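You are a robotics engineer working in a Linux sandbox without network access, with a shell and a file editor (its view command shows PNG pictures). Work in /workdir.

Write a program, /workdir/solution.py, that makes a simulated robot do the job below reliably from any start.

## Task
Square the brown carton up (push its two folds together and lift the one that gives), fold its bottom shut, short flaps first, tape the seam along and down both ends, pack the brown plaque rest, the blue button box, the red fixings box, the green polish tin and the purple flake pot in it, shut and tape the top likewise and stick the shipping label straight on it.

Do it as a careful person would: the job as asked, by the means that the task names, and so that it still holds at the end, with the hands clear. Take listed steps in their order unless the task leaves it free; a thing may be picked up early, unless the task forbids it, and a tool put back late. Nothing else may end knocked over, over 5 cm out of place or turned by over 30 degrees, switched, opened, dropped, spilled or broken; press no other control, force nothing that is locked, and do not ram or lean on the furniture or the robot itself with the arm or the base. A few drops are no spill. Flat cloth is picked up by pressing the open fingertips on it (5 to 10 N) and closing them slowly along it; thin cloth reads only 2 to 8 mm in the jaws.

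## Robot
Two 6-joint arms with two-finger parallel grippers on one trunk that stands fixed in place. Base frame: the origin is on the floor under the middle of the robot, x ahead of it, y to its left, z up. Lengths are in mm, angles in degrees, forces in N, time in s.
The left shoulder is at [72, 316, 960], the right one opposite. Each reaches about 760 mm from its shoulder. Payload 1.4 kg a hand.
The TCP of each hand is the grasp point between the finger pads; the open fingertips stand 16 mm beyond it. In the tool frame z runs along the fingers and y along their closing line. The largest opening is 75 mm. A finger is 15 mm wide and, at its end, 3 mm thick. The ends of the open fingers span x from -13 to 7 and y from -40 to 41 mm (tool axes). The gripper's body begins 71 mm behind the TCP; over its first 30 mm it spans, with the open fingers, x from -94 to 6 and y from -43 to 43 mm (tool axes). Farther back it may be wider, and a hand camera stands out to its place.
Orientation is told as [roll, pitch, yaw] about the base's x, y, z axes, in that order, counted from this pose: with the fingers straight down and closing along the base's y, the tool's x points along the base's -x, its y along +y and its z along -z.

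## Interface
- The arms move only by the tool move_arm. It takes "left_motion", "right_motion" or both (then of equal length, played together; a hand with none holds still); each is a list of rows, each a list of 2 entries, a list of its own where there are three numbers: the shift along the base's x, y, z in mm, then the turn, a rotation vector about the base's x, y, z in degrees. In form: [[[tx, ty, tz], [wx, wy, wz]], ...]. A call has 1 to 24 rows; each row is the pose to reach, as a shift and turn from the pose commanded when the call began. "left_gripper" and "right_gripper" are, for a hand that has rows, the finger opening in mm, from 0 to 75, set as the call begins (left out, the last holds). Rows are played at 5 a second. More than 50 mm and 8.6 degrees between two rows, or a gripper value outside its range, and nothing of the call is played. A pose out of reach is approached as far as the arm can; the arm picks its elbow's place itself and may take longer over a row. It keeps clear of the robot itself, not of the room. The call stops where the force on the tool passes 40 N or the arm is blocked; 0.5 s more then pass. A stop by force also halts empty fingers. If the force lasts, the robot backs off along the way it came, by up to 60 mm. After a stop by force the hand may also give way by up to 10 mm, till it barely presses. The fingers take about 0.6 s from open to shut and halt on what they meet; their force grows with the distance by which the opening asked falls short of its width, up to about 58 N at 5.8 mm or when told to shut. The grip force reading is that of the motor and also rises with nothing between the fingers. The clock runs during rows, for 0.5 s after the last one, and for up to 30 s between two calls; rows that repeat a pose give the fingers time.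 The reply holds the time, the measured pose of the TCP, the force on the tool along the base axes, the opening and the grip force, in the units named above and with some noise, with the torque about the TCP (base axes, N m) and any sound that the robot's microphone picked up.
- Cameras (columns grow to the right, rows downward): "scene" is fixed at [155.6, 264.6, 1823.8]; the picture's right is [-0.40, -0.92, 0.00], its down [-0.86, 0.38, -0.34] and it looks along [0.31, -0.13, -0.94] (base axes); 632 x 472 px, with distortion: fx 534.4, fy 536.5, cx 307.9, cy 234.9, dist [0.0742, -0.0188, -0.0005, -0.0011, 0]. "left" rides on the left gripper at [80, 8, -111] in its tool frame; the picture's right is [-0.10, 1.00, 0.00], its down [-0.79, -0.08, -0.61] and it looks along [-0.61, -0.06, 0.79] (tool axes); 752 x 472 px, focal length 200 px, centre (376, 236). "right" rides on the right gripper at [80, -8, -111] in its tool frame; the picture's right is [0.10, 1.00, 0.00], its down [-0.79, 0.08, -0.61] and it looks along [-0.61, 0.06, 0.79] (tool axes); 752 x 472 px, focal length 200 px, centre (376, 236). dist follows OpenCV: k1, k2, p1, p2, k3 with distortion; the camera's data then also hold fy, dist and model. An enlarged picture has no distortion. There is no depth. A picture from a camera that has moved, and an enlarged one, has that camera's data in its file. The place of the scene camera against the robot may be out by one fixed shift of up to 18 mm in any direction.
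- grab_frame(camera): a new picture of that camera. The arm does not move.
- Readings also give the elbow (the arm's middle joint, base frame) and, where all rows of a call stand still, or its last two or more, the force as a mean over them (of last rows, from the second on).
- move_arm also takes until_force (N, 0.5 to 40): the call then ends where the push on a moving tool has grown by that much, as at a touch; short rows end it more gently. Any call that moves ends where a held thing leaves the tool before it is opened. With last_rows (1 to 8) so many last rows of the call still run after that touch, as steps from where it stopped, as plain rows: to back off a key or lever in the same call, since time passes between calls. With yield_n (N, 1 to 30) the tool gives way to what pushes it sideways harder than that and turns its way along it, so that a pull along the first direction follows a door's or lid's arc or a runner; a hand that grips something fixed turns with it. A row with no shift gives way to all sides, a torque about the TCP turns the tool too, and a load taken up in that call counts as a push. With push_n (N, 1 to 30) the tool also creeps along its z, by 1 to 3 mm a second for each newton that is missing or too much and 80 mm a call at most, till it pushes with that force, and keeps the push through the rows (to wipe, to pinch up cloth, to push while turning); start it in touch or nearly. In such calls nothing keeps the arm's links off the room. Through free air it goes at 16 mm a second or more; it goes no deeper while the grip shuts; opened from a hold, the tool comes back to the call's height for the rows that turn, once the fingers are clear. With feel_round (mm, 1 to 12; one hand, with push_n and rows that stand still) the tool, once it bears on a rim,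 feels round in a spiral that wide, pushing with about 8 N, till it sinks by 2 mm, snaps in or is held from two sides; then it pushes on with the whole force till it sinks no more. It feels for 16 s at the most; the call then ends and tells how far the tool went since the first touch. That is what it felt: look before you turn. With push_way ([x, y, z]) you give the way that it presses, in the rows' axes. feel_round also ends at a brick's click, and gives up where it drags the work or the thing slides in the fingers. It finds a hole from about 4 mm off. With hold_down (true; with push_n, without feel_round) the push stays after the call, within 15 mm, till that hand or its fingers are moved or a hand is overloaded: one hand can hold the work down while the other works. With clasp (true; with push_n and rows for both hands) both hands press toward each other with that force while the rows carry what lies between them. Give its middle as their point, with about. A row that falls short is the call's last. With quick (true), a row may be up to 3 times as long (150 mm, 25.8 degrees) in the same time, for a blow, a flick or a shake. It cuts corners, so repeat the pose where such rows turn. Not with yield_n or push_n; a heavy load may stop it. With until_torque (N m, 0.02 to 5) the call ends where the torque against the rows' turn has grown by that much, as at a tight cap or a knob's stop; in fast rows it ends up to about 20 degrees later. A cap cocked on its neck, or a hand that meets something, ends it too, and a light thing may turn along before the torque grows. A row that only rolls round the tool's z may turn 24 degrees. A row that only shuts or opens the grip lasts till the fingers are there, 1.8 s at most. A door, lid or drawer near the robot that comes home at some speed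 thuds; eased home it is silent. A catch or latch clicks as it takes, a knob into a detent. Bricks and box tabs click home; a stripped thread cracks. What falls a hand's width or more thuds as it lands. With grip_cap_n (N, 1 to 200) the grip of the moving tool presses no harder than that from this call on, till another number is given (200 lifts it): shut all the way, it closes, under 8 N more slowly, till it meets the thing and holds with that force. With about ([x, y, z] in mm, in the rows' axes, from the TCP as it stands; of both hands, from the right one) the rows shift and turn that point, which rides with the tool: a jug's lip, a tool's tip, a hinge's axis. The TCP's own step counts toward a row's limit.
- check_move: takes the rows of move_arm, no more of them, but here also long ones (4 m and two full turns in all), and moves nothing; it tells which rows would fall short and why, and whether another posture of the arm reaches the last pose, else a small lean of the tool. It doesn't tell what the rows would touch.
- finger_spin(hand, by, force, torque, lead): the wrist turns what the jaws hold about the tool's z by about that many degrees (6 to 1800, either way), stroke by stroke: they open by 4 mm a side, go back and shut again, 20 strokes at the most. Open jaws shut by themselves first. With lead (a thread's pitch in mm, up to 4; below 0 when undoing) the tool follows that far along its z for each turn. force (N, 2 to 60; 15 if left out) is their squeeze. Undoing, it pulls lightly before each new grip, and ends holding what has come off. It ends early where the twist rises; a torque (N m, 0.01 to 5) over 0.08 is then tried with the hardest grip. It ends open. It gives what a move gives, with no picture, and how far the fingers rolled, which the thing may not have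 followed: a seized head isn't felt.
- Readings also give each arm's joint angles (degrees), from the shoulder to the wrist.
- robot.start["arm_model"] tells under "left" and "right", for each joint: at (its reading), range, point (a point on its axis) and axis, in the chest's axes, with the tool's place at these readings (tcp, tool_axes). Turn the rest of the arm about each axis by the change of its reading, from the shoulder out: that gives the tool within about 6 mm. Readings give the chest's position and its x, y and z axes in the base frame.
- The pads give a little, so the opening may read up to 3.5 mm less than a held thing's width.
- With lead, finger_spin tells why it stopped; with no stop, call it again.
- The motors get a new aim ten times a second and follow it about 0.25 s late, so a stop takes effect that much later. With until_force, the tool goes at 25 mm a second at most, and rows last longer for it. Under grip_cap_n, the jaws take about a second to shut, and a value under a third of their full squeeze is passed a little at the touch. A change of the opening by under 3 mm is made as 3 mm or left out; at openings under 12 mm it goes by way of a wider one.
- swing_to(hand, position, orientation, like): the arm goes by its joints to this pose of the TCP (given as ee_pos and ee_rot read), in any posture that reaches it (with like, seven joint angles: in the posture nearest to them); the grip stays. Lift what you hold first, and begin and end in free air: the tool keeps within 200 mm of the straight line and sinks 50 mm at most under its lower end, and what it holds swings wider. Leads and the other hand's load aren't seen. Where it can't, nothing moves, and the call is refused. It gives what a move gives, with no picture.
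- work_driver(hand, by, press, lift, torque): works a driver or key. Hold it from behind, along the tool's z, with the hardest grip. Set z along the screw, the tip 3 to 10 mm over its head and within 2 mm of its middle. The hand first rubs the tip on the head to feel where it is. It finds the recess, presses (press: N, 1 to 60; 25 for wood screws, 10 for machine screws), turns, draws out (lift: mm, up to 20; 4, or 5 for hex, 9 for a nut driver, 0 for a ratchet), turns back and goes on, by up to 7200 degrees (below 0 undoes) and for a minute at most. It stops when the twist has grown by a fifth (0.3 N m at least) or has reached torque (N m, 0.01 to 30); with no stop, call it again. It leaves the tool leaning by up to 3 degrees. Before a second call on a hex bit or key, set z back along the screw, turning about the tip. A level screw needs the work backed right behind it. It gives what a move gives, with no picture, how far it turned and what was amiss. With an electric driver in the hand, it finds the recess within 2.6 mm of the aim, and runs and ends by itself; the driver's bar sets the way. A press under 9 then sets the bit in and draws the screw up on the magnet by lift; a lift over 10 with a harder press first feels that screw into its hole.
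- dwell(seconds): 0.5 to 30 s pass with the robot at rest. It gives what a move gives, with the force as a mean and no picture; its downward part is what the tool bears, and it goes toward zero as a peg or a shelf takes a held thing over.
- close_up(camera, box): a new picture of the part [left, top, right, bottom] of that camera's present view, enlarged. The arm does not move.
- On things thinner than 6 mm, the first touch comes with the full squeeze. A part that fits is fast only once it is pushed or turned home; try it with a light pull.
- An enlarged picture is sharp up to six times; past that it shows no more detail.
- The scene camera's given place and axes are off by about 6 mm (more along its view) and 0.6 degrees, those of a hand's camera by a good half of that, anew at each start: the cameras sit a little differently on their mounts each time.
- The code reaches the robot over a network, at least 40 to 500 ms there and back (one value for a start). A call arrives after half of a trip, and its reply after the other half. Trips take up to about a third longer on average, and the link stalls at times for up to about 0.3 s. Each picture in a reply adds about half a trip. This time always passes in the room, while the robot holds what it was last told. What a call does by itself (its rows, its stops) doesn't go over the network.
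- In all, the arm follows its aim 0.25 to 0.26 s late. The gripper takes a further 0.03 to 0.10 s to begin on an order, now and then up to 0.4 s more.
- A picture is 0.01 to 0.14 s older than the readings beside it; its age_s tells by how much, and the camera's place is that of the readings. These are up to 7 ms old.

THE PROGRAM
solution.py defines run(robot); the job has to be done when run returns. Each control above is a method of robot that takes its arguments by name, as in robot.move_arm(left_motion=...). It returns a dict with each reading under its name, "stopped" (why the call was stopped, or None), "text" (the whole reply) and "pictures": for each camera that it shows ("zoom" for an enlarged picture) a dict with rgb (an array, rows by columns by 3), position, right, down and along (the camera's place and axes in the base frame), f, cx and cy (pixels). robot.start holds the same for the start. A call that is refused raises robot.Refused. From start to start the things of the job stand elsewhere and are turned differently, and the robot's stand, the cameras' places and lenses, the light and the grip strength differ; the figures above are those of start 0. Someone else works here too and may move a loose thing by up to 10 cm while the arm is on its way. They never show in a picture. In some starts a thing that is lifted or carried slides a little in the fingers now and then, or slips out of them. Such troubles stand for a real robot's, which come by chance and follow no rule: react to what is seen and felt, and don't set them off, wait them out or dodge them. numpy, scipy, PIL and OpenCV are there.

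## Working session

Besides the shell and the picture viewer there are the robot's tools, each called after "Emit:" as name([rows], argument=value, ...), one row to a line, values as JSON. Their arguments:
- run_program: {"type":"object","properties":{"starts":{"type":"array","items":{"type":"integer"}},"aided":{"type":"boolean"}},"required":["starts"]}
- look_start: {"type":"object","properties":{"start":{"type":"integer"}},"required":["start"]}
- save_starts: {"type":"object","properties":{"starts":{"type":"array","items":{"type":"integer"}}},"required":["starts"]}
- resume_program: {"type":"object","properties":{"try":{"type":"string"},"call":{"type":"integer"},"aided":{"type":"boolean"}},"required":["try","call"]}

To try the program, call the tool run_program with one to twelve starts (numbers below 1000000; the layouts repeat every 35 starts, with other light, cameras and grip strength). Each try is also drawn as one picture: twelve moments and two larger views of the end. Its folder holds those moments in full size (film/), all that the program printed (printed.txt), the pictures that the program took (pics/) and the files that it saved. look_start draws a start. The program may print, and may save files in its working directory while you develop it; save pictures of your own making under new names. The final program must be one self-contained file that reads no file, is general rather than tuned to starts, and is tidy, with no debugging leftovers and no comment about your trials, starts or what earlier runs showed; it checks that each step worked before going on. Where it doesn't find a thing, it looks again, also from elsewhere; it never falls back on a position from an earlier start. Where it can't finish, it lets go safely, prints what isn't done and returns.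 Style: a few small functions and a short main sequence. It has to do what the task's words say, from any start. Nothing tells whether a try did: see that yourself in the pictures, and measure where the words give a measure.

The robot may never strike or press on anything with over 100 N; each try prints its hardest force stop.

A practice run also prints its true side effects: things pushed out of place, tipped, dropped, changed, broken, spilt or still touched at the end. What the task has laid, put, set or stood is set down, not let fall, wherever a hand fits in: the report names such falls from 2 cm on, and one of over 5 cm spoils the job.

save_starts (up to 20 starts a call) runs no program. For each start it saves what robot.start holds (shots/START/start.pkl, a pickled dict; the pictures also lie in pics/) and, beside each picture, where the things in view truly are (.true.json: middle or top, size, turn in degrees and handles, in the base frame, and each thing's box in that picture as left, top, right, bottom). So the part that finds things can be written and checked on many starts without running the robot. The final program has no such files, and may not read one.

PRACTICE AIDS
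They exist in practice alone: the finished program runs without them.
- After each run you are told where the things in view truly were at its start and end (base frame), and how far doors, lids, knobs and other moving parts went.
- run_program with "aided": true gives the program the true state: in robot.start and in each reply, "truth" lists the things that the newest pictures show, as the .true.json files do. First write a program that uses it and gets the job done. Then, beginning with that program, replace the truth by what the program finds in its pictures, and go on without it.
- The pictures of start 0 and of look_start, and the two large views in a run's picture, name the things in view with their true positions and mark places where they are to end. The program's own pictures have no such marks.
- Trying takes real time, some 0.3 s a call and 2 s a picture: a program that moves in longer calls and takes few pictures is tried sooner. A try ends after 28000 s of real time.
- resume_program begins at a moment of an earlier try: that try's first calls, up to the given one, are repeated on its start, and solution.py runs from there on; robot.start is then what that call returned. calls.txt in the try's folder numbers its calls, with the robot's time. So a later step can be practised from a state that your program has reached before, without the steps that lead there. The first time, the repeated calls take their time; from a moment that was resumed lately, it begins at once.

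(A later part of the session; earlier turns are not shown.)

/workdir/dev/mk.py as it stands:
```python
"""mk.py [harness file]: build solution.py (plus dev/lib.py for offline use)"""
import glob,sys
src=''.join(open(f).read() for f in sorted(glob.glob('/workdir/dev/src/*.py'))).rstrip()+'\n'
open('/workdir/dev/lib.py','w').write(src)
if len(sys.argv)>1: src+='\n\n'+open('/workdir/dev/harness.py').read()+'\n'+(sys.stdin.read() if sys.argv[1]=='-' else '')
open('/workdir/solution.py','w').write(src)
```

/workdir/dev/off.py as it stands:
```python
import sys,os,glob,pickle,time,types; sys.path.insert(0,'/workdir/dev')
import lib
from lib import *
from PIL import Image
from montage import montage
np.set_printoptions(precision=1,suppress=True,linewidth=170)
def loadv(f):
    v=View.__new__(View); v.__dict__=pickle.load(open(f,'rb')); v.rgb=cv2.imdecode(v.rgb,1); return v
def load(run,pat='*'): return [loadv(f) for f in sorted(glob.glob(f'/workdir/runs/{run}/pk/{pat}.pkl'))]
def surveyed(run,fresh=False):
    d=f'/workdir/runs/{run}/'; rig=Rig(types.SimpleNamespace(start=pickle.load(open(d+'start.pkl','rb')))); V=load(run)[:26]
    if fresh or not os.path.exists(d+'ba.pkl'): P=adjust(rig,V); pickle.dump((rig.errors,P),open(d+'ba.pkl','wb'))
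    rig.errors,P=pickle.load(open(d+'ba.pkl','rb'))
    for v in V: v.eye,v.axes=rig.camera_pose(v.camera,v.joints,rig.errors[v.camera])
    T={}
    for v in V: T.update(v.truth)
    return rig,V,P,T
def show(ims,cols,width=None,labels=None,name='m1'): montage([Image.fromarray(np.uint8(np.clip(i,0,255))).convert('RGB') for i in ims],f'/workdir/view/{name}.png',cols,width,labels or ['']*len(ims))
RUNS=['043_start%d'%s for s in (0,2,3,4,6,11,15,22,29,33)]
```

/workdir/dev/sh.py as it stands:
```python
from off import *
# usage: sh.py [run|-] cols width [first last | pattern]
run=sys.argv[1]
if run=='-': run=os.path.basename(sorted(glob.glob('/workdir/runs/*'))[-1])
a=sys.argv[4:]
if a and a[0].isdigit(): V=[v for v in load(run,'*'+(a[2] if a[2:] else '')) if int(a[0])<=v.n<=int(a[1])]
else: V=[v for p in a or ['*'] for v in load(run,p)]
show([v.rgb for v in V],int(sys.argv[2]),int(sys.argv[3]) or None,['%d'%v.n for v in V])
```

Emit:
resume_program(try="094_start115", call=261)

```text
start 115: the program ran to its end; ended at 583 s after 3 calls; force stops 0; side effects: pk foot is still touched; carton front top is still touched; picture: runs/095_start115/film.png
truly, at the start (base frame, mm): brown carton middle [463.0, 128.0, 742.0], turned -98.0 degrees; brown plaque rest middle [594.0, 568.0, 767.0], turned 37.0 degrees; brown carton inside top [418.0, 134.0, 828.0], turned -98.0 degrees; blue button box middle [701.0, 349.0, 769.0], turned 37.0 degrees; red fixings box middle [719.0, 468.0, 770.0], turned 37.0 degrees; green polish tin middle [607.0, 484.0, 766.0], turned 37.0 degrees; purple flake pot middle [633.0, 407.0, 774.0], turned 37.0 degrees; shipping label middle [445.0, -387.0, 830.0], turned -95.0 degrees; brown carton back bottom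 flap middle [345.0, -27.0, 752.0], turned to 0.0 degrees (shut 90.0, open 0.0); brown carton right bottom flap middle [344.0, -62.0, 745.0], turned to -0.0 degrees (shut 90.0, open 0.0); brown carton back wall middle [438.0, -40.0, 752.0], turned to 178.0 degrees (shut 90.0, open 0.0); brown carton right wall middle [433.0, -75.0, 745.0], turned to 2.0 degrees (shut 90.0, open 0.0); brown carton front bottom flap middle [370.0, 141.0, 742.0], turned to 0.0 degrees (shut 90.0, open 0.0); brown carton left bottom flap middle [379.0, 175.0, 749.0], turned to 0.0 degrees (shut 90.0, open 0.0); brown carton back top flap middle [531.0, -54.0, 752.0], turned to 0.0 degrees (shut 90.0, open 0.0); brown carton left wall middle [468.0, 162.0, 749.0], turned to 2.0 degrees (shut 90.0, open 0.0)
truly, at the end (base frame, mm): brown carton middle [531.0, 53.0, 792.0], turned -90.0 degrees; brown plaque rest middle [488.0, 72.0, 764.0], turned -89.0 degrees; brown carton inside top [445.0, 53.0, 748.0], turned -90.0 degrees; blue button box middle [701.0, 349.0, 769.0], turned 37.0 degrees; red fixings box middle [719.0, 468.0, 770.0], turned 37.0 degrees; purple flake pot middle [419.0, 30.0, 765.0], turned 1.0 degrees; shipping label middle [445.0, -387.0, 830.0], turned -95.0 degrees; brown carton front bottom flap middle [488.0, 53.0, 742.0], turned to 90.2 degrees (shut 90.0, open 0.0); brown carton left bottom flap middle [444.0, 132.0, 746.0], turned to 89.9 degrees (shut 90.0, open 0.0); brown carton back bottom flap middle [401.0, 53.0, 742.0], turned to 90.0 degrees (shut 90.0, open 0.0); brown carton left wall middle [444.0, 175.0, 792.0], turned to 90.0 degrees (shut 90.0, open 0.0); brown carton right bottom flap middle [445.0, -26.0, 746.0], turned to 89.9 degrees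 (shut 90.0, open 0.0); brown carton front top flap middle [532.0, 53.0, 886.0], turned to -0.1 degrees (shut 90.0, open 0.0); brown carton back wall middle [358.0, 53.0, 792.0], turned to 90.0 degrees (shut 90.0, open 0.0); brown carton left top flap middle [444.0, 203.0, 872.0], turned to -40.2 degrees (shut 90.0, open 0.0); brown carton right wall middle [445.0, -69.0, 792.0], turned to 90.0 degrees (shut 90.0, open 0.0)
truly, parts that move: brown carton back bottom flap turns from 90 (shut) to 0 (open) degrees: 0 at the start, -1.5 to 90.4 on the way, 90 at the end; brown carton right bottom flap turns from 90 (shut) to 0 (open) degrees: -0 at the start, -0 to 143.1 on the way, 89.9 at the end; brown carton back wall turns from 90 (shut) to 0 (open) degrees: 178 at the start, 45 to 178 on the way, 90 at the end; brown carton right wall turns from 90 (shut) to 0 (open) degrees: 2 at the start, 2 to 135 on the way, 90 at the end; brown carton front bottom flap turns from 90 (shut) to 0 (open) degrees: 0 at the start, -1.4 to 90.4 on the way, 90.2 at the end; brown carton left bottom flap turns from 90 (shut) to 0 (open) degrees: 0 at the start, 0 to 147.8 on the way, 89.9 at the end; brown carton back top flap turns from 90 (shut) to 0 (open) degrees: 0 at the start, 0 to 2.2 on the way, 1.1 at the end; brown carton left wall turns from 90 (shut) to 0 (open) degrees: 2 at the start, 2 to 117.3 on the way, 90 at the end
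```

```bash
cd /workdir/dev; python sh.py 095_start115 2 640 '262*' '263*'
```

```text
(no output)
```

View /workdir/view/m1.png

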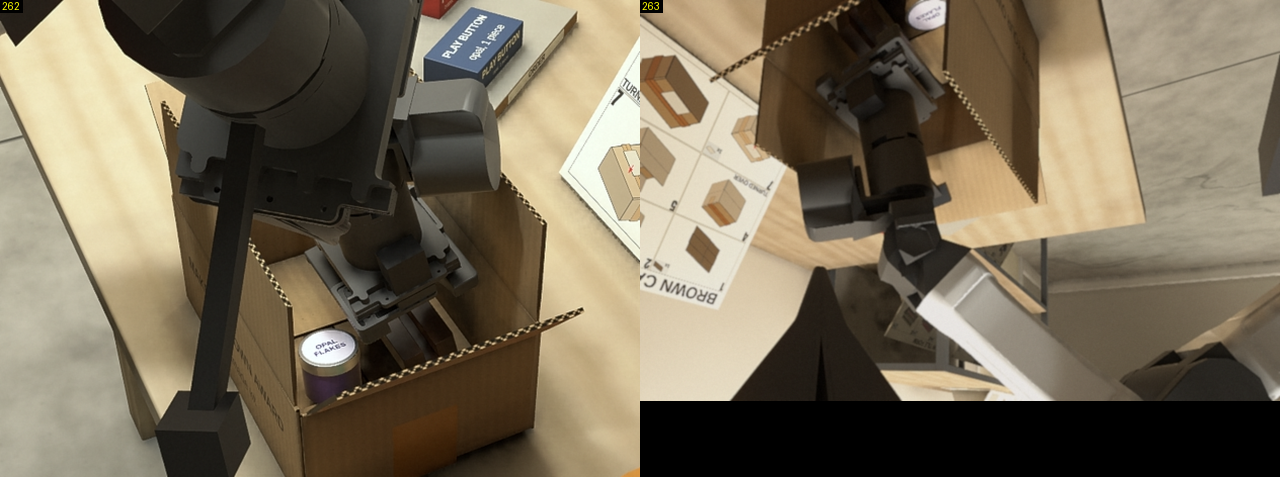

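```bash
cd /workdir/dev; cp -r src src_bak_094; python mk.py; grep -c "log.txt\|pickle\|truth" ../solution.py; cat src/2_calib.py; awk 'length>120' ../solution.py | wc -l
```

```text
0
# ---------------------------------------------------------------- self-calibration

SURVEY = [(-25, 35, 70, 65, 55, 5), (-15, -15, 135, 25, 75, -90), (15, 15, 100, 60, 75, -95),
          (35, 15, 110, 55, 130, -105), (30, -15, 135, 10, 120, -100), (35, -10, 75, 60, 105, -95),
          (5, 20, 75, 75, 70, 35), (15, 35, 70, 70, 105, 80), (5, 25, 100, 55, 40, 95), (0, 15, 130, -25, 40, 100)]
ARM_ERRORS = [2, .3, .3, 3, 3, 3] + [3] * 3 + [.3] * 3
SCENE_ERRORS = [15] * 3 + [1] * 3
FEATURE_PLANES = [(vec(800, 650, 17), -X, 1300, 620), (vec(870, 400, 310), -unit(vec(.53, 0, 1)), 900, 420)]


def features(view, corner, down, width, height):
    """SIFT features of the view as redrawn on a plane: place on it, descriptor, and ray in the camera."""
    pixels = view.pixels(corner - np.arange(width)[None, :, None] * Y + np.arange(height)[:, None, None] * down)
    grey = sample(cv2.cvtColor(view.rgb, cv2.COLOR_RGB2GRAY), pixels)
    a, b = np.gradient(pixels[::4, ::4], 4, axis=(0, 1))
    sharp = abs(a[..., 0] * b[..., 1] - a[..., 1] * b[..., 0]) > .2 * np.sqrt((a * a + b * b).sum(-1))
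    mask = cv2.erode(np.uint8(sharp & view.shows(pixels[::4, ::4])), np.ones((5, 5)))
    sift = cv2.SIFT_create(contrastThreshold=.015, edgeThreshold=8)
    found = sift.detect(grey, cv2.resize(mask, (width, height)))
    keys = {(round(k.pt[0]), round(k.pt[1])): k for k in found if 2.5 < k.size < 16}.values()
    if len(keys) < 3:
        return None
    for key in keys:
        key.angle = 0
    keys, descriptors = sift.compute(grey, list(keys))
    spots = np.array([key.pt for key in keys]) - .25
    return spots, descriptors, unit((corner - spots[:, :1] * Y + spots[:, 1:] * down - view.eye) @ view.axes)


def distances(a, b):
    return np.sqrt(np.maximum((a * a).sum(1)[:, None] + (b * b).sum(1) - 2 * a @ b.T, 0))


def matches(a, b):
    """Pairs of features that look alike and whose neighbours moved alike."""
    unlike = np.where(distances(a[0], b[0]) < 110, distances(a[1], b[1]), 1e4)
    partner, ranked = unlike.argmin(1), np.sort(unlike, axis=1)
    mutual = unlike.argmin(0)[partner] == np.arange(len(partner))
    own = np.flatnonzero(mutual & (ranked[:, 0] < np.minimum(.6 * ranked[:, 1], 200)))
    shift, apart = a[0][own] - b[0][partner[own]], distances(a[0][own], a[0][own])
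    own = own[((distances(shift, shift) < 1.5 + .08 * apart) & (apart < 90)).sum(1) >= 3]
    return np.column_stack([own, partner[own]])


def sightings(views):
    """For features seen three times or more: index of the view, index of the feature, ray."""
    seen_in, rays, pairs = [], [], [np.zeros((0, 2), int)]
    for plane in FEATURE_PLANES:
        earlier = []
        for i, view in enumerate(views):
            found = features(view, *plane)
            if found:
                pairs += [matches(found, other) + (len(rays), first) for first, other in earlier]
                earlier.append((len(rays), found))
                rays += list(found[2])
                seen_in += [i] * len(found[2])
    pairs = np.concatenate(pairs)
    if len(pairs) < 100:
        raise Failed("the cameras show too little to calibrate the arms")
    feature = connected_components(coo_matrix((np.ones(len(pairs)), pairs.T), (len(rays),) * 2), directed=False)[1]
    keep = np.bincount(feature)[feature] >= 3
    return np.array(seen_in)[keep], np.unique(feature[keep], return_inverse=True)[1], np.array(rays)[keep]


def sums(index, values):
    total = np.zeros((index.max() + 1,) + values.shape[1:])
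    np.add.at(total, index, values)
    return total


def flattening(directions):
    return np.eye(3) - directions[:, :, None] * directions[:, None, :]


def triangulate(feature, eyes, rays, weight, tolerance):
    """Points nearest to their rays, with a robust weight for each ray."""
    for _ in range(3):
        pull = flattening(rays) * weight[:, None, None]
        points = np.linalg.solve(sums(feature, pull) + 1e-9 * np.eye(3), sums(feature, pull @ eyes[..., None]))[..., 0]
        reach = np.maximum(np.linalg.norm(points[feature] - eyes, axis=1), 100)
        miss = 1000 * np.linalg.norm(unit(points[feature] - eyes) - rays, axis=1)
        weight = (1000 / reach / (1 + (miss / tolerance) ** 2)) ** 2
    return points, weight, reach, miss


def adjust(rig, views):
    """Bundle adjustment of joint offsets and camera mounts. Gives the well-seen feature points."""
    seen_in, feature, rays = sightings(views)
    spread = vec(*ARM_ERRORS * 2, *SCENE_ERRORS, *[.1] * 6 * len(views))
    columns = {"left": np.arange(12), "right": np.arange(12, 24), "scene": np.arange(24, 30)}
    state, weight = np.zeros(len(spread)), np.ones(len(rays))
    for tolerance in (40, 20, 10, 10, 5, 5, 3, 3, 3, 2, 2, 2):
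        poses, slopes = [], np.zeros((len(views), 6, len(state)))
        for i, view in enumerate(views):
            shared, own = columns[view.camera], np.arange(6) + 30 + 6 * i
            errors = state[shared]
            errors[:6] += state[own] * (view.camera in SIDE)
            poses.append(rig.camera_pose(view.camera, view.joints, errors))
            for column, nudge in zip(shared, np.eye(len(shared)) / 100):
                eye, frame = rig.camera_pose(view.camera, view.joints, errors + nudge)
                slopes[i, :, column] = 100 * np.r_[eye - poses[i][0], np.radians(turn_of(frame @ poses[i][1].T))]
            slopes[i][:, own] = slopes[i][:, shared[:6]] * (view.camera in SIDE)
        eyes, frames = (np.array(part)[seen_in] for part in zip(*poses))
        directions = (frames @ rays[..., None])[..., 0]
        points, weight, reach, miss = triangulate(feature, eyes, directions, weight, tolerance)
        towards = unit(points[feature] - eyes)
        by_point, root = flattening(towards), np.sqrt(weight)[:, None, None]
        by_pose = np.concatenate([-by_point, np.cross(np.eye(3), directions[:, None]) * reach[:, None, None]], 2)
        residual = (towards - directions) * reach[:, None]
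        system = root * np.concatenate([by_pose @ slopes[seen_in], residual[..., None]], 2)
        stiffness = sums(feature, by_point * root ** 2) + 1e-9 * np.eye(3)
        system -= root * by_point @ np.linalg.solve(stiffness, sums(feature, root * by_point @ system))[feature]
        system = system.reshape(-1, len(state) + 1)
        normal = system.T @ system
        state -= np.linalg.solve(normal[:-1, :-1] + np.diag(spread ** -2), normal[:-1, -1] + state / spread ** 2)
    if np.median(miss) > 5:
        raise Failed("the pictures do not agree with the arms' readings")
    rig.errors = {camera: state[index] for camera, index in columns.items()}
    return points[np.linalg.inv(stiffness)[:, 2, 2] < 1]


def survey(rig, roll=1):
    """Pictures of the table from many postures of both arms, the wrists rolling by this share of their range."""
    views = []
    for q in SURVEY:
        rig.swing(grip=0, rest=2, **{hand: rig.posture(hand, vec(*q[:5], roll * q[5])) for hand in SIDE})
        views += [rig.look(hand) for hand in SIDE]
    stand_back(rig)
    views += [rig.look(camera) for camera in ("left", "right", "scene")]
    return views + [rig.look("scene", np.array([(x, y + side, 0) for x in (300, 750) for side in (-200, 200)]))
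                    for y in (-380, 0, 380)]


def watching(hand, y=0):
    return Aim(vec(330, y + 270 * SIDE[hand], 370), pointing(-52 * SIDE[hand], 43))


def stand_back(rig, y=0):
    rig.swing(rest=1, **{hand: watching(hand, y) for hand in SIDE})


0
```

Emit:
run_program(starts=[141,142,143,145,146,148,149,152,153,155,156,157])

```text
start 141: the program ran to its end; ended at 947 s after 428 calls; force stops 0; side effects: none; picture: runs/096_start141/film.png
truly, at the start (base frame, mm): brown carton middle [513.0, -15.0, 742.0], turned -87.0 degrees; brown plaque rest middle [583.0, 495.0, 767.0], turned -20.0 degrees; brown carton inside top [468.0, -18.0, 828.0], turned -87.0 degrees; blue button box middle [457.0, 286.0, 769.0], turned -20.0 degrees; red fixings box middle [567.0, 336.0, 770.0], turned -20.0 degrees; green polish tin middle [519.0, 439.0, 766.0], turned -20.0 degrees; purple flake pot middle [469.0, 375.0, 774.0], turned -20.0 degrees; shipping label middle [461.0, -527.0, 830.0], turned -91.0 degrees; brown carton front bottom flap middle [419.0, -21.0, 742.0], turned to 0.0 degrees (shut 90.0, open 0.0); brown carton left bottom flap middle [421.0, 14.0, 749.0], turned to 0.0 degrees (shut 90.0, open 0.0); brown carton back bottom flap middle [429.0, -190.0, 752.0], turned to 0.0 degrees (shut 90.0, open 0.0); brown carton right bottom flap middle [435.0, -225.0, 745.0], turned to -0.0 degrees (shut 90.0, open 0.0); brown carton left wall middle [511.0, 20.0, 749.0], turned to 2.0 degrees (shut 90.0, open 0.0); brown carton back wall middle [523.0, -185.0, 752.0], turned to 178.0 degrees (shut 90.0, open 0.0); brown carton right wall middle [525.0, -220.0, 745.0], turned to 2.0 degrees (shut 90.0, open 0.0); order board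 middle [528.0, 377.0, 747.0], turned -20.0 degrees
truly, at the end (base frame, mm): brown carton middle [486.0, -118.0, 792.0], turned -170.0 degrees; brown carton inside top [470.0, -33.0, 748.0], turned -170.0 degrees; blue button box middle [524.0, 4.0, 761.0], turned -171.0 degrees; red fixings box middle [402.0, -83.0, 762.0], turned -170.0 degrees; shipping label middle [480.0, -72.0, 845.0], turned -79.0 degrees; brown carton right top flap middle [393.0, -47.0, 839.0], turned to 90.0 degrees (shut 90.0, open 0.0); brown carton front top flap middle [478.0, -76.0, 843.0], turned to 90.3 degrees (shut 90.0, open 0.0); red tape gun middle [502.0, -374.0, 784.0], turned -4.0 degrees; brown carton right wall middle [350.0, -55.0, 792.0], turned to 89.8 degrees (shut 90.0, open 0.0); brown carton back top flap middle [462.0, 10.0, 843.0], turned to 90.2 degrees (shut 90.0, open 0.0); brown carton back wall middle [454.0, 53.0, 792.0], turned to 90.2 degrees (shut 90.0, open 0.0); label feeder middle [487.0, -527.0, 792.0], turned -91.0 degrees; order board middle [528.0, 377.0, 747.0], turned -20.0 degrees; brown carton left top flap middle [548.0, -18.0, 839.0], turned to 90.0 degrees (shut 90.0, open 0.0); packing board middle [507.0, -456.0, 747.0], turned -91.0 degrees
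truly, parts that move: brown carton front bottom flap turns from 90 (shut) to 0 (open) degrees: 0 at the start, 0 to 90.3 on the way, 90 at the end; brown carton left bottom flap turns from 90 (shut) to 0 (open) degrees: 0 at the start, 0 to 144.8 on the way, 89.7 at the end; brown carton back bottom flap turns from 90 (shut) to 0 (open) degrees: 0 at the start, 0 to 90.3 on the way, 90 at the end; brown carton right bottom flap turns from 90 (shut) to 0 (open) degrees: -0 at the start, -0 to 146.8 on the way, 89.7 at the end; brown carton left wall turns from 90 (shut) to 0 (open) degrees: 2 at the start, 2 to 119.8 on the way, 89.8 at the end; brown carton back wall turns from 90 (shut) to 0 (open) degrees: 178 at the start, 45 to 178 on the way, 90.2 at the end; brown carton right wall turns from 90 (shut) to 0 (open) degrees: 2 at the start, 2 to 135 on the way, 89.8 at the end; brown carton back top flap turns from 90 (shut) to 0 (open) degrees: 0 at the start, 0 to 90.3 on the way, 90.2 at the end
Backing off: stopped in row 7 (right hand): the held thing left the tool; the commanded pose is now the measured one
The carton is packed, taped and labelled.

start 142: the program ran to its end; ended at 858 s after 388 calls; force stops 1, the hardest at 40 N; side effects: none; picture: runs/096_start142/film.png
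truly, at the start (base frame, mm): brown carton middle [382.0, 37.0, 742.0], turned -107.0 degrees; brown plaque rest middle [500.0, 488.0, 767.0], turned -26.0 degrees; brown carton inside top [339.0, 50.0, 828.0], turned -107.0 degrees; blue button box middle [353.0, 293.0, 769.0], turned -26.0 degrees; red fixings box middle [467.0, 332.0, 770.0], turned -26.0 degrees; green polish tin middle [430.0, 439.0, 766.0], turned -26.0 degrees; purple flake pot middle [374.0, 381.0, 774.0], turned -26.0 degrees; shipping label middle [303.0, -522.0, 830.0], turned -93.0 degrees; red tape gun middle [354.0, -367.0, 784.0], turned -3.0 degrees; label feeder middle [329.0, -523.0, 792.0], turned -93.0 degrees; packing board middle [351.0, -453.0, 747.0], turned -93.0 degrees; order board middle [433.0, 376.0, 747.0], turned -26.0 degrees; brown carton left bottom flap middle [306.0, 97.0, 749.0], turned to 0.0 degrees (shut 90.0, open 0.0); brown carton right wall middle [323.0, -159.0, 745.0], turned to 2.0 degrees (shut 90.0, open 0.0); brown carton right top flap middle [409.0, -185.0, 745.0], turned to -0.0 degrees (shut 90.0, open 0.0); brown carton left wall middle [392.0, 71.0, 749.0], turned to 2.0 degrees (shut 90.0, open 0.0)
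truly, at the end (base frame, mm): brown carton middle [466.0, -127.0, 792.0], turned -168.0 degrees; brown carton inside top [449.0, -42.0, 748.0], turned -168.0 degrees; shipping label middle [457.0, -78.0, 846.0], turned -77.0 degrees; red tape gun middle [351.0, -372.0, 784.0], turned -6.0 degrees; brown carton right top flap middle [372.0, -58.0, 839.0], turned to 90.0 degrees (shut 90.0, open 0.0); brown carton front top flap middle [458.0, -85.0, 843.0], turned to 90.2 degrees (shut 90.0, open 0.0); brown carton right wall middle [329.0, -67.0, 792.0], turned to 89.8 degrees (shut 90.0, open 0.0); order board middle [433.0, 376.0, 747.0], turned -26.0 degrees; label feeder middle [329.0, -523.0, 792.0], turned -93.0 degrees; brown carton back top flap middle [440.0, 1.0, 843.0], turned to 90.2 degrees (shut 90.0, open 0.0); packing board middle [352.0, -453.0, 747.0], turned -93.0 degrees; brown carton back wall middle [431.0, 43.0, 792.0], turned to 90.2 degrees (shut 90.0, open 0.0); brown carton left top flap middle [526.0, -26.0, 839.0], turned to 90.0 degrees (shut 90.0, open 0.0); brown carton front bottom flap middle [458.0, -85.0, 742.0], turned to 90.0 degrees (shut 90.0, open 0.0)
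truly, parts that move: brown carton left bottom flap turns from 90 (shut) to 0 (open) degrees: 0 at the start, 0 to 143.9 on the way, 89.7 at the end; brown carton right wall turns from 90 (shut) to 0 (open) degrees: 2 at the start, 2 to 135 on the way, 89.8 at the end; brown carton right top flap turns from 90 (shut) to 0 (open) degrees: -0 at the start, -71.6 to 135.2 on the way, 90 at the end; brown carton left wall turns from 90 (shut) to 0 (open) degrees: 2 at the start, 2 to 120.4 on the way, 89.8 at the end; brown carton back top flap turns from 90 (shut) to 0 (open) degrees: 0 at the start, -0.9 to 90.3 on the way, 90.2 at the end; brown carton back wall turns from 90 (shut) to 0 (open) degrees: 178 at the start, 45 to 178 on the way, 90.2 at the end; brown carton left top flap turns from 90 (shut) to 0 (open) degrees: 0 at the start, -74.3 to 137.2 on the way, 90 at the end; brown carton back bottom flap turns from 90 (shut) to 0 (open) degrees: 0 at the start, 0 to 90.3 on the way, 90 at the end
Backing off: stopped in row 2 (right hand): the force on the tool passed its limit at 40 N (the readings are from after the stop); the commanded pose is now the measured one
The carton is packed, taped and labelled.

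start 143: the program ran to its end; ended at 800 s after 379 calls; force stops 0; side effects: none; picture: runs/096_start143/film.png
truly, at the start (base frame, mm): brown carton middle [380.0, 44.0, 742.0], turned -100.0 degrees; brown plaque rest middle [475.0, 248.0, 767.0], turned 179.0 degrees; brown carton inside top [337.0, 52.0, 828.0], turned -100.0 degrees; blue button box middle [526.0, 487.0, 769.0], turned 179.0 degrees; red fixings box middle [439.0, 404.0, 770.0], turned 179.0 degrees; green polish tin middle [517.0, 322.0, 766.0], turned 179.0 degrees; purple flake pot middle [544.0, 399.0, 774.0], turned 179.0 degrees; shipping label middle [311.0, -512.0, 830.0], turned -90.0 degrees; red tape gun middle [354.0, -354.0, 784.0], turned 0.0 degrees; label feeder middle [337.0, -512.0, 792.0], turned -90.0 degrees; packing board middle [355.0, -440.0, 747.0], turned -90.0 degrees; brown carton right wall middle [344.0, -158.0, 745.0], turned to 2.0 degrees (shut 90.0, open 0.0); brown carton right bottom flap middle [256.0, -142.0, 745.0], turned to -0.0 degrees (shut 90.0, open 0.0); brown carton back wall middle [350.0, -123.0, 752.0], turned to 178.0 degrees (shut 90.0, open 0.0); brown carton back bottom flap middle [258.0, -106.0, 752.0], turned to 0.0 degrees (shut 90.0, open 0.0); brown carton back top flap middle [443.0, -140.0, 752.0], turned to 0.0 degrees (shut 90.0, open 0.0)
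truly, at the end (base frame, mm): brown carton middle [475.0, -129.0, 792.0], turned -168.0 degrees; brown plaque rest middle [492.0, -75.0, 759.0], turned 12.0 degrees; brown carton inside top [457.0, -44.0, 748.0], turned -168.0 degrees; shipping label middle [462.0, -81.0, 845.0], turned -77.0 degrees; red tape gun middle [351.0, -363.0, 784.0], turned -3.0 degrees; brown carton right top flap middle [379.0, -60.0, 839.0], turned to 90.0 degrees (shut 90.0, open 0.0); brown carton front top flap middle [466.0, -87.0, 843.0], turned to 90.2 degrees (shut 90.0, open 0.0); label feeder middle [337.0, -512.0, 792.0], turned -90.0 degrees; brown carton right wall middle [337.0, -69.0, 792.0], turned to 89.7 degrees (shut 90.0, open 0.0); packing board middle [355.0, -440.0, 747.0], turned -90.0 degrees; brown carton back top flap middle [447.0, -1.0, 843.0], turned to 90.2 degrees (shut 90.0, open 0.0); brown carton back wall middle [438.0, 41.0, 792.0], turned to 90.3 degrees (shut 90.0, open 0.0); order board middle [489.0, 378.0, 747.0], turned 179.0 degrees; brown carton left top flap middle [533.0, -28.0, 839.0], turned to 90.0 degrees (shut 90.0, open 0.0)
truly, parts that move: brown carton right wall turns from 90 (shut) to 0 (open) degrees: 2 at the start, 2 to 135 on the way, 89.7 at the end; brown carton right bottom flap turns from 90 (shut) to 0 (open) degrees: -0 at the start, -0 to 143.9 on the way, 89.7 at the end; brown carton back wall turns from 90 (shut) to 0 (open) degrees: 178 at the start, 45 to 178 on the way, 90.3 at the end; brown carton back bottom flap turns from 90 (shut) to 0 (open) degrees: 0 at the start, 0 to 90.3 on the way, 90 at the end; brown carton back top flap turns from 90 (shut) to 0 (open) degrees: 0 at the start, -0.3 to 90.3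 on the way, 90.2 at the end; brown carton left wall turns from 90 (shut) to 0 (open) degrees: 2 at the start, 2 to 116.5 on the way, 89.7 at the end; brown carton right top flap turns from 90 (shut) to 0 (open) degrees: -0 at the start, -72.5 to 135.2 on the way, 90 at the end; brown carton left bottom flap turns from 90 (shut) to 0 (open) degrees: 0 at the start, 0 to 143.8 on the way, 89.7 at the end
The carton is packed, taped and labelled.

start 145: the program ran to its end; ended at 802 s after 377 calls; force stops 0; side effects: none; picture: runs/096_start145/film.png
truly, at the start (base frame, mm): brown carton middle [356.0, 77.0, 742.0], turned -113.0 degrees; brown plaque rest middle [603.0, 349.0, 767.0], turned -101.0 degrees; brown carton inside top [315.0, 95.0, 828.0], turned -113.0 degrees; blue button box middle [376.0, 438.0, 769.0], turned -101.0 degrees; red fixings box middle [443.0, 339.0, 770.0], turned -101.0 degrees; green polish tin middle [537.0, 402.0, 766.0], turned -101.0 degrees; purple flake pot middle [466.0, 441.0, 774.0], turned -101.0 degrees; shipping label middle [301.0, -495.0, 830.0], turned -92.0 degrees; brown carton back wall middle [291.0, -79.0, 752.0], turned to 178.0 degrees (shut 90.0, open 0.0); brown carton back bottom flap middle [204.0, -43.0, 752.0], turned to 0.0 degrees (shut 90.0, open 0.0); brown carton front bottom flap middle [270.0, 113.0, 742.0], turned to 0.0 degrees (shut 90.0, open 0.0); brown carton back top flap middle [377.0, -116.0, 752.0], turned to 0.0 degrees (shut 90.0, open 0.0); brown carton left wall middle [370.0, 110.0, 749.0], turned to 2.0 degrees (shut 90.0, open 0.0); brown carton left bottom flap middle [287.0, 144.0, 749.0], turned to 0.0 degrees (shut 90.0, open 0.0); brown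 carton front top flap middle [443.0, 41.0, 742.0], turned to 0.0 degrees (shut 90.0, open 0.0); brown carton left top flap middle [453.0, 75.0, 749.0], turned to 0.0 degrees (shut 90.0, open 0.0)
truly, at the end (base frame, mm): brown carton middle [461.0, -132.0, 792.0], turned -170.0 degrees; brown plaque rest middle [485.0, -76.0, 759.0], turned -170.0 degrees; brown carton inside top [447.0, -47.0, 748.0], turned -170.0 degrees; shipping label middle [449.0, -82.0, 845.0], turned -80.0 degrees; red tape gun middle [359.0, -342.0, 784.0], turned -4.0 degrees; brown carton right top flap middle [369.0, -60.0, 839.0], turned to 90.0 degrees (shut 90.0, open 0.0); brown carton front top flap middle [454.0, -90.0, 843.0], turned to 90.2 degrees (shut 90.0, open 0.0); label feeder middle [327.0, -495.0, 792.0], turned -92.0 degrees; brown carton right wall middle [326.0, -67.0, 792.0], turned to 89.7 degrees (shut 90.0, open 0.0); packing board middle [348.0, -424.0, 747.0], turned -92.0 degrees; brown carton back top flap middle [439.0, -4.0, 843.0], turned to 90.2 degrees (shut 90.0, open 0.0); brown carton back wall middle [431.0, 39.0, 792.0], turned to 90.3 degrees (shut 90.0, open 0.0); order board middle [477.0, 383.0, 747.0], turned -101.0 degrees; brown carton left top flap middle [524.0, -33.0, 839.0], turned to 90.0 degrees (shut 90.0, open 0.0); brown carton front bottom flap middle [454.0, -90.0, 742.0], turned to 90.0 degrees (shut 90.0, open 0.0)
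truly, parts that move: brown carton back wall turns from 90 (shut) to 0 (open) degrees: 178 at the start, 45 to 178 on the way, 90.3 at the end; brown carton back bottom flap turns from 90 (shut) to 0 (open) degrees: 0 at the start, 0 to 90.3 on the way, 90 at the end; brown carton front bottom flap turns from 90 (shut) to 0 (open) degrees: 0 at the start, 0 to 90.3 on the way, 90 at the end; brown carton back top flap turns from 90 (shut) to 0 (open) degrees: 0 at the start, -0.8 to 90.3 on the way, 90.2 at the end; brown carton left wall turns from 90 (shut) to 0 (open) degrees: 2 at the start, 2 to 118.2 on the way, 89.7 at the end; brown carton left bottom flap turns from 90 (shut) to 0 (open) degrees: 0 at the start, 0 to 142.7 on the way, 89.7 at the end; brown carton front top flap turns from 90 (shut) to 0 (open) degrees: 0 at the start, -3.3 to 90.3 on the way, 90.2 at the end; brown carton left top flap turns from 90 (shut) to 0 (open) degrees: 0 at the start, -74.5 to 137.2 on the way, 90 at the end
The carton is packed, taped and labelled.

start 146: the program ran to its end; ended at 894 s after 384 calls; force stops 0; side effects: none; picture: runs/096_start146/film.png
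truly, at the start (base frame, mm): brown carton middle [512.0, 27.0, 742.0], turned -89.0 degrees; brown plaque rest middle [487.0, 492.0, 767.0], turned 43.0 degrees; brown carton inside top [467.0, 26.0, 828.0], turned -89.0 degrees; blue button box middle [619.0, 287.0, 769.0], turned 43.0 degrees; red fixings box middle [622.0, 407.0, 770.0], turned 43.0 degrees; green polish tin middle [509.0, 410.0, 766.0], turned 43.0 degrees; purple flake pot middle [544.0, 337.0, 774.0], turned 43.0 degrees; shipping label middle [493.0, -530.0, 830.0], turned -92.0 degrees; brown carton back bottom flap middle [421.0, -144.0, 752.0], turned to 0.0 degrees (shut 90.0, open 0.0); brown carton front bottom flap middle [418.0, 25.0, 742.0], turned to 0.0 degrees (shut 90.0, open 0.0); brown carton left bottom flap middle [421.0, 61.0, 749.0], turned to 0.0 degrees (shut 90.0, open 0.0); brown carton right bottom flap middle [426.0, -179.0, 745.0], turned to -0.0 degrees (shut 90.0, open 0.0); brown carton back wall middle [515.0, -143.0, 752.0], turned to 178.0 degrees (shut 90.0, open 0.0); brown carton left wall middle [511.0, 62.0, 749.0], turned to 2.0 degrees (shut 90.0, open 0.0); brown carton back top flap middle [609.0, -141.0, 752.0], turned to 0.0 degrees (shut 90.0, open 0.0); brown carton front top flap middle [606.0, 29.0, 742.0], turned to 0.0 degrees (shut 90.0, open 0.0)
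truly, at the end (base frame, mm): brown carton middle [459.0, -123.0, 792.0], turned -167.0 degrees; brown carton inside top [439.0, -38.0, 748.0], turned -167.0 degrees; blue button box middle [488.0, 3.0, 761.0], turned -166.0 degrees; shipping label middle [449.0, -80.0, 845.0], turned -78.0 degrees; brown carton right top flap middle [362.0, -56.0, 839.0], turned to 90.0 degrees (shut 90.0, open 0.0); brown carton front top flap middle [449.0, -80.0, 843.0], turned to 90.2 degrees (shut 90.0, open 0.0); brown carton back top flap middle [429.0, 5.0, 843.0], turned to 90.2 degrees (shut 90.0, open 0.0); brown carton right wall middle [320.0, -65.0, 792.0], turned to 89.8 degrees (shut 90.0, open 0.0); brown carton back wall middle [419.0, 47.0, 792.0], turned to 90.2 degrees (shut 90.0, open 0.0); red tape gun middle [539.0, -376.0, 784.0], turned -4.0 degrees; brown carton left top flap middle [516.0, -20.0, 839.0], turned to 90.0 degrees (shut 90.0, open 0.0)
truly, parts that move: brown carton back bottom flap turns from 90 (shut) to 0 (open) degrees: 0 at the start, 0 to 90.3 on the way, 90 at the end; brown carton front bottom flap turns from 90 (shut) to 0 (open) degrees: 0 at the start, 0 to 90.3 on the way, 90 at the end; brown carton left bottom flap turns from 90 (shut) to 0 (open) degrees: 0 at the start, 0 to 145.6 on the way, 89.7 at the end; brown carton right bottom flap turns from 90 (shut) to 0 (open) degrees: -0 at the start, -0 to 145 on the way, 89.7 at the end; brown carton back wall turns from 90 (shut) to 0 (open) degrees: 178 at the start, 45 to 178 on the way, 90.2 at the end; brown carton left wall turns from 90 (shut) to 0 (open) degrees: 2 at the start, 2 to 118.6 on the way, 89.8 at the end; brown carton back top flap turns from 90 (shut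) to 0 (open) degrees: 0 at the start, -0.9 to 90.3 on the way, 90.2 at the end; brown carton front top flap turns from 90 (shut) to 0 (open) degrees: 0 at the start, -5.2 to 90.3 on the way, 90.2 at the end
The carton is packed, taped and labelled.

start 148: the program ran to its end; ended at 588 s after 239 calls; force stops 0; side effects: none; picture: runs/096_start148/film.png
truly, at the start (base frame, mm): brown carton middle [483.0, 92.0, 742.0], turned -73.0 degrees; brown plaque rest middle [615.0, 543.0, 767.0], turned -4.0 degrees; brown carton inside top [440.0, 79.0, 828.0], turned -73.0 degrees; blue button box middle [551.0, 307.0, 769.0], turned -4.0 degrees; red fixings box middle [642.0, 386.0, 770.0], turned -4.0 degrees; green polish tin middle [569.0, 472.0, 766.0], turned -4.0 degrees; purple flake pot middle [538.0, 397.0, 774.0], turned -4.0 degrees; shipping label middle [518.0, -437.0, 830.0], turned -90.0 degrees; brown carton front bottom flap middle [393.0, 64.0, 742.0], turned to 0.0 degrees (shut 90.0, open 0.0); brown carton back bottom flap middle [443.0, -98.0, 752.0], turned to 0.0 degrees (shut 90.0, open 0.0); brown carton left bottom flap middle [387.0, 99.0, 749.0], turned to 0.0 degrees (shut 90.0, open 0.0); brown carton right bottom flap middle [457.0, -130.0, 745.0], turned to -0.0 degrees (shut 90.0, open 0.0); brown carton back wall middle [533.0, -71.0, 752.0], turned to 178.0 degrees (shut 90.0, open 0.0); brown carton left wall middle [473.0, 125.0, 749.0], turned to 2.0 degrees (shut 90.0, open 0.0); brown carton right wall middle [543.0, -104.0, 745.0], turned to 2.0 degrees (shut 90.0, open 0.0); brown carton front top flap middle [573.0, 119.0, 742.0], turned to 0.0 degrees (shut 90.0, open 0.0)
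truly, at the end (base frame, mm): brown carton middle [541.0, 12.0, 792.0], turned -89.0 degrees; brown plaque rest middle [615.0, 543.0, 767.0], turned -4.0 degrees; brown carton inside top [454.0, 11.0, 748.0], turned -89.0 degrees; blue button box middle [551.0, 307.0, 769.0], turned -4.0 degrees; red fixings box middle [642.0, 386.0, 770.0], turned -4.0 degrees; green polish tin middle [569.0, 472.0, 766.0], turned -4.0 degrees; purple flake pot middle [423.0, 395.0, 762.0], turned -94.0 degrees; shipping label middle [518.0, -437.0, 830.0], turned -90.0 degrees; brown carton left top flap middle [451.0, 159.0, 871.0], turned to -41.7 degrees (shut 90.0, open 0.0); brown carton right top flap middle [457.0, -141.0, 873.0], turned to -38.6 degrees (shut 90.0, open 0.0); brown carton back top flap middle [368.0, 4.0, 886.0], turned to 1.1 degrees (shut 90.0, open 0.0); brown carton left wall middle [452.0, 130.0, 792.0], turned to 88.2 degrees (shut 90.0, open 0.0); brown carton right wall middle [456.0, -114.0, 792.0], turned to 88.2 degrees (shut 90.0, open 0.0); brown carton front top flap middle [540.0, 12.0, 886.0], turned to 0.7 degrees (shut 90.0, open 0.0); brown carton back wall middle [367.0, 4.0, 792.0], turned to 91.8 degrees (shut 90.0, open 0.0); label feeder middle [544.0, -437.0, 792.0], turned -90.0 degrees
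truly, parts that move: brown carton front bottom flap turns from 90 (shut) to 0 (open) degrees: 0 at the start, 0 to 90.3 on the way, 90.2 at the end; brown carton back bottom flap turns from 90 (shut) to 0 (open) degrees: 0 at the start, 0 to 90.3 on the way, 90.1 at the end; brown carton left bottom flap turns from 90 (shut) to 0 (open) degrees: 0 at the start, 0 to 145.5 on the way, 89.9 at the end; brown carton right bottom flap turns from 90 (shut) to 0 (open) degrees: -0 at the start, -0 to 145.9 on the way, 89.9 at the end; brown carton back wall turns from 90 (shut) to 0 (open) degrees: 178 at the start, 45 to 178 on the way, 91.8 at the end; brown carton left wall turns from 90 (shut) to 0 (open) degrees: 2 at the start, 2 to 121 on the way, 88.2 at the end; brown carton right wall turns from 90 (shut) to 0 (open) degrees: 2 at the start, 2 to 135 on the way, 88.2 at the end; brown carton front top flap turns from 90 (shut) to 0 (open) degrees: 0 at the start, -5.6 to 1.3 on the way, 0.7 at the end
Backing off: stopped in row 6 (left hand): the held thing left the tool; the commanded pose is now the measured one
Giving up: the purple flake pot is not to be seen. Not done: pack it, shut and tape its top, label it.

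start 149: the program ran to its end; ended at 918 s after 398 calls; force stops 0; side effects: none; picture: runs/096_start149/film.png
truly, at the start (base frame, mm): brown carton middle [493.0, 103.0, 742.0], turned -89.0 degrees; brown plaque rest middle [536.0, 378.0, 767.0], turned 85.0 degrees; brown carton inside top [448.0, 102.0, 828.0], turned -89.0 degrees; blue button box middle [771.0, 311.0, 769.0], turned 85.0 degrees; red fixings box middle [694.0, 403.0, 770.0], turned 85.0 degrees; green polish tin middle [607.0, 331.0, 766.0], turned 85.0 degrees; purple flake pot middle [681.0, 299.0, 774.0], turned 85.0 degrees; shipping label middle [457.0, -497.0, 830.0], turned -86.0 degrees; brown carton back bottom flap middle [401.0, -68.0, 752.0], turned to 0.0 degrees (shut 90.0, open 0.0); brown carton front bottom flap middle [399.0, 102.0, 742.0], turned to 0.0 degrees (shut 90.0, open 0.0); brown carton left bottom flap middle [403.0, 137.0, 749.0], turned to 0.0 degrees (shut 90.0, open 0.0); brown carton back wall middle [495.0, -67.0, 752.0], turned to 178.0 degrees (shut 90.0, open 0.0); brown carton left wall middle [493.0, 138.0, 749.0], turned to 2.0 degrees (shut 90.0, open 0.0); brown carton back top flap middle [589.0, -66.0, 752.0], turned to 0.0 degrees (shut 90.0, open 0.0); brown carton front top flap middle [587.0, 104.0, 742.0], turned to 0.0 degrees (shut 90.0, open 0.0); brown carton left top flap middle [583.0, 139.0, 749.0], turned to 0.0 degrees (shut 90.0, open 0.0)
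truly, at the end (base frame, mm): brown carton middle [460.0, -137.0, 792.0], turned -170.0 degrees; brown plaque rest middle [479.0, -86.0, 759.0], turned -167.0 degrees; brown carton inside top [445.0, -52.0, 748.0], turned -170.0 degrees; blue button box middle [502.0, -15.0, 761.0], turned 8.0 degrees; red fixings box middle [377.0, -103.0, 762.0], turned -170.0 degrees; green polish tin middle [364.0, -40.0, 758.0], turned -91.0 degrees; purple flake pot middle [429.0, -31.0, 762.0], turned -83.0 degrees; shipping label middle [451.0, -92.0, 845.0], turned -79.0 degrees; brown carton right top flap middle [367.0, -65.0, 839.0], turned to 90.0 degrees (shut 90.0, open 0.0); brown carton front top flap middle [453.0, -95.0, 843.0], turned to 90.2 degrees (shut 90.0, open 0.0); brown carton right wall middle [325.0, -73.0, 792.0], turned to 89.8 degrees (shut 90.0, open 0.0); red tape gun middle [485.0, -338.0, 784.0], turned 2.0 degrees; brown carton back top flap middle [437.0, -9.0, 843.0], turned to 90.2 degrees (shut 90.0, open 0.0); brown carton back wall middle [430.0, 34.0, 792.0], turned to 90.2 degrees (shut 90.0, open 0.0); brown carton left top flap middle [522.0, -38.0, 839.0], turned to 90.0 degrees (shut 90.0, open 0.0); label feeder middle [483.0, -495.0, 792.0], turned -86.0 degrees
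truly, parts that move: brown carton back bottom flap turns from 90 (shut) to 0 (open) degrees: 0 at the start, 0 to 90.3 on the way, 90 at the end; brown carton front bottom flap turns from 90 (shut) to 0 (open) degrees: 0 at the start, 0 to 90.3 on the way, 90 at the end; brown carton left bottom flap turns from 90 (shut) to 0 (open) degrees: 0 at the start, 0 to 144.3 on the way, 89.7 at the end; brown carton back wall turns from 90 (shut) to 0 (open) degrees: 178 at the start, 45 to 178 on the way, 90.2 at the end; brown carton left wall turns from 90 (shut) to 0 (open) degrees: 2 at the start, 2 to 117.6 on the way, 89.8 at the end; brown carton back top flap turns from 90 (shut) to 0 (open) degrees: 0 at the start, -0.2 to 90.3 on the way, 90.2 at the end; brown carton front top flap turns from 90 (shut) to 0 (open) degrees: 0 at the start, -6.9 to 90.3 on the way, 90.2 at the end; brown carton left top flap turns from 90 (shut) to 0 (open) degrees: 0 at the start, -76.9 to 137.3 on the way, 90 at the end
The carton is packed, taped and labelled.

start 152: the program ran to its end; ended at 873 s after 387 calls; force stops 0; side effects: none; picture: runs/096_start152/film.png
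truly, at the start (base frame, mm): brown carton middle [427.0, 25.0, 742.0], turned -90.0 degrees; brown plaque rest middle [504.0, 271.0, 767.0], turned 131.0 degrees; brown carton inside top [382.0, 25.0, 828.0], turned -90.0 degrees; blue button box middle [715.0, 393.0, 769.0], turned 131.0 degrees; red fixings box middle [595.0, 402.0, 770.0], turned 131.0 degrees; green polish tin middle [587.0, 290.0, 766.0], turned 131.0 degrees; purple flake pot middle [661.0, 321.0, 774.0], turned 131.0 degrees; shipping label middle [407.0, -517.0, 830.0], turned -90.0 degrees; brown carton back bottom flap middle [333.0, -145.0, 752.0], turned to 0.0 degrees (shut 90.0, open 0.0); brown carton front bottom flap middle [333.0, 25.0, 742.0], turned to 0.0 degrees (shut 90.0, open 0.0); brown carton right bottom flap middle [337.0, -180.0, 745.0], turned to -0.0 degrees (shut 90.0, open 0.0); brown carton left bottom flap middle [337.0, 60.0, 749.0], turned to 0.0 degrees (shut 90.0, open 0.0); brown carton back wall middle [427.0, -145.0, 752.0], turned to 178.0 degrees (shut 90.0, open 0.0); brown carton right wall middle [427.0, -180.0, 745.0], turned to 2.0 degrees (shut 90.0, open 0.0); brown carton left wall middle [427.0, 60.0, 749.0], turned to 2.0 degrees (shut 90.0, open 0.0); brown carton back top flap middle [521.0, -145.0, 752.0], turned to 0.0 degrees (shut 90.0, open 0.0)
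truly, at the end (base frame, mm): brown carton middle [465.0, -142.0, 792.0], turned -170.0 degrees; brown plaque rest middle [489.0, -90.0, 759.0], turned 10.0 degrees; brown carton inside top [451.0, -57.0, 748.0], turned -170.0 degrees; blue button box middle [505.0, -23.0, 761.0], turned 9.0 degrees; green polish tin middle [367.0, -48.0, 758.0], turned -38.0 degrees; purple flake pot middle [421.0, -24.0, 765.0], turned -39.0 degrees; shipping label middle [460.0, -96.0, 845.0], turned -80.0 degrees; brown carton right top flap middle [373.0, -70.0, 839.0], turned to 90.0 degrees (shut 90.0, open 0.0); red tape gun middle [449.0, -362.0, 784.0], turned -3.0 degrees; brown carton front top flap middle [458.0, -100.0, 843.0], turned to 90.2 degrees (shut 90.0, open 0.0); brown carton back top flap middle [444.0, -14.0, 843.0], turned to 90.2 degrees (shut 90.0, open 0.0); brown carton right wall middle [331.0, -77.0, 792.0], turned to 89.9 degrees (shut 90.0, open 0.0); label feeder middle [433.0, -517.0, 792.0], turned -90.0 degrees; brown carton back wall middle [436.0, 29.0, 792.0], turned to 90.1 degrees (shut 90.0, open 0.0); packing board middle [452.0, -445.0, 747.0], turned -90.0 degrees; brown carton left top flap middle [528.0, -44.0, 839.0], turned to 90.0 degrees (shut 90.0, open 0.0)
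truly, parts that move: brown carton back bottom flap turns from 90 (shut) to 0 (open) degrees: 0 at the start, 0 to 90.4 on the way, 90 at the end; brown carton front bottom flap turns from 90 (shut) to 0 (open) degrees: 0 at the start, 0 to 90.3 on the way, 90 at the end; brown carton right bottom flap turns from 90 (shut) to 0 (open) degrees: -0 at the start, -0 to 141.6 on the way, 89.7 at the end; brown carton left bottom flap turns from 90 (shut) to 0 (open) degrees: 0 at the start, 0 to 145.9 on the way, 89.7 at the end; brown carton back wall turns from 90 (shut) to 0 (open) degrees: 178 at the start, 45 to 178 on the way, 90.1 at the end; brown carton right wall turns from 90 (shut) to 0 (open) degrees: 2 at the start, 2 to 135 on the way, 89.9 at the end; brown carton left wall turns from 90 (shut) to 0 (open) degrees: 2 at the start, 2 to 117.5 on the way, 89.9 at the end; brown carton back top flap turns from 90 (shut) to 0 (open) degrees: 0 at the start, -0.3 to 90.3 on the way, 90.2 at the end
The carton is packed, taped and labelled.

start 153: the program ran to its end; ended at 1119 s after 513 calls; force stops 1, the hardest at 40 N; side effects: none; picture: runs/096_start153/film.png
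truly, at the start (base frame, mm): brown carton middle [386.0, 10.0, 742.0], turned -91.0 degrees; brown plaque rest middle [408.0, 269.0, 767.0], turned 93.0 degrees; brown carton inside top [341.0, 11.0, 828.0], turned -91.0 degrees; blue button box middle [650.0, 236.0, 769.0], turned 93.0 degrees; red fixings box middle [561.0, 317.0, 770.0], turned 93.0 degrees; green polish tin middle [485.0, 233.0, 766.0], turned 93.0 degrees; purple flake pot middle [563.0, 212.0, 774.0], turned 93.0 degrees; shipping label middle [406.0, -495.0, 830.0], turned -89.0 degrees; brown carton back bottom flap middle [288.0, -158.0, 752.0], turned to 0.0 degrees (shut 90.0, open 0.0); brown carton front bottom flap middle [292.0, 12.0, 742.0], turned to 0.0 degrees (shut 90.0, open 0.0); brown carton left bottom flap middle [296.0, 47.0, 749.0], turned to 0.0 degrees (shut 90.0, open 0.0); brown carton right bottom flap middle [291.0, -193.0, 745.0], turned to -0.0 degrees (shut 90.0, open 0.0); brown carton back wall middle [382.0, -160.0, 752.0], turned to 178.0 degrees (shut 90.0, open 0.0); brown carton left wall middle [386.0, 45.0, 749.0], turned to 2.0 degrees (shut 90.0, open 0.0); order board middle [539.0, 266.0, 747.0], turned 93.0 degrees; brown carton back top flap middle [476.0, -162.0, 752.0], turned to 0.0 degrees (shut 90.0, open 0.0)
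truly, at the end (base frame, mm): brown carton middle [470.0, -133.0, 792.0], turned -169.0 degrees; brown plaque rest middle [489.0, -80.0, 759.0], turned 12.0 degrees; brown carton inside top [452.0, -48.0, 748.0], turned -169.0 degrees; blue button box middle [508.0, -14.0, 761.0], turned -169.0 degrees; red fixings box middle [387.0, -99.0, 762.0], turned 11.0 degrees; green polish tin middle [368.0, -41.0, 758.0], turned -70.0 degrees; purple flake pot middle [426.0, -32.0, 765.0], turned -61.0 degrees; shipping label middle [456.0, -86.0, 845.0], turned -78.0 degrees; brown carton back top flap middle [444.0, -5.0, 843.0], turned to 90.2 degrees (shut 90.0, open 0.0); label feeder middle [432.0, -495.0, 792.0], turned -89.0 degrees; red tape gun middle [479.0, -342.0, 784.0], turned -2.0 degrees; brown carton back wall middle [435.0, 37.0, 792.0], turned to 90.1 degrees (shut 90.0, open 0.0); brown carton right top flap middle [375.0, -64.0, 839.0], turned to 90.0 degrees (shut 90.0, open 0.0); brown carton front top flap middle [461.0, -91.0, 843.0], turned to 90.2 degrees (shut 90.0, open 0.0); packing board middle [451.0, -423.0, 747.0], turned -89.0 degrees; brown carton right wall middle [333.0, -72.0, 792.0], turned to 89.9 degrees (shut 90.0, open 0.0)
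truly, parts that move: brown carton back bottom flap turns from 90 (shut) to 0 (open) degrees: 0 at the start, 0 to 90.3 on the way, 90 at the end; brown carton front bottom flap turns from 90 (shut) to 0 (open) degrees: 0 at the start, 0 to 90.3 on the way, 90 at the end; brown carton left bottom flap turns from 90 (shut) to 0 (open) degrees: 0 at the start, 0 to 143.2 on the way, 89.7 at the end; brown carton right bottom flap turns from 90 (shut) to 0 (open) degrees: -0 at the start, -0 to 143.9 on the way, 89.7 at the end; brown carton back wall turns from 90 (shut) to 0 (open) degrees: 178 at the start, 45 to 178 on the way, 90.1 at the end; brown carton left wall turns from 90 (shut) to 0 (open) degrees: 2 at the start, 2 to 135 on the way, 89.9 at the end; brown carton back top flap turns from 90 (shut) to 0 (open) degrees: 0 at the start, -0.2 to 90.3 on the way, 90.2 at the end; brown carton left top flap turns from 90 (shut) to 0 (open) degrees: 0 at the start, -72.6 to 137.2 on the way, 90 at the end
Backing off: stopped in row 19 (right hand): the force on the tool passed its limit at 40 N (the readings are from after the stop); the commanded pose is now the measured one
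Backing off: stopped in row 6 (right hand): the held thing left the tool; the commanded pose is now the measured one
The carton is packed, taped and labelled.

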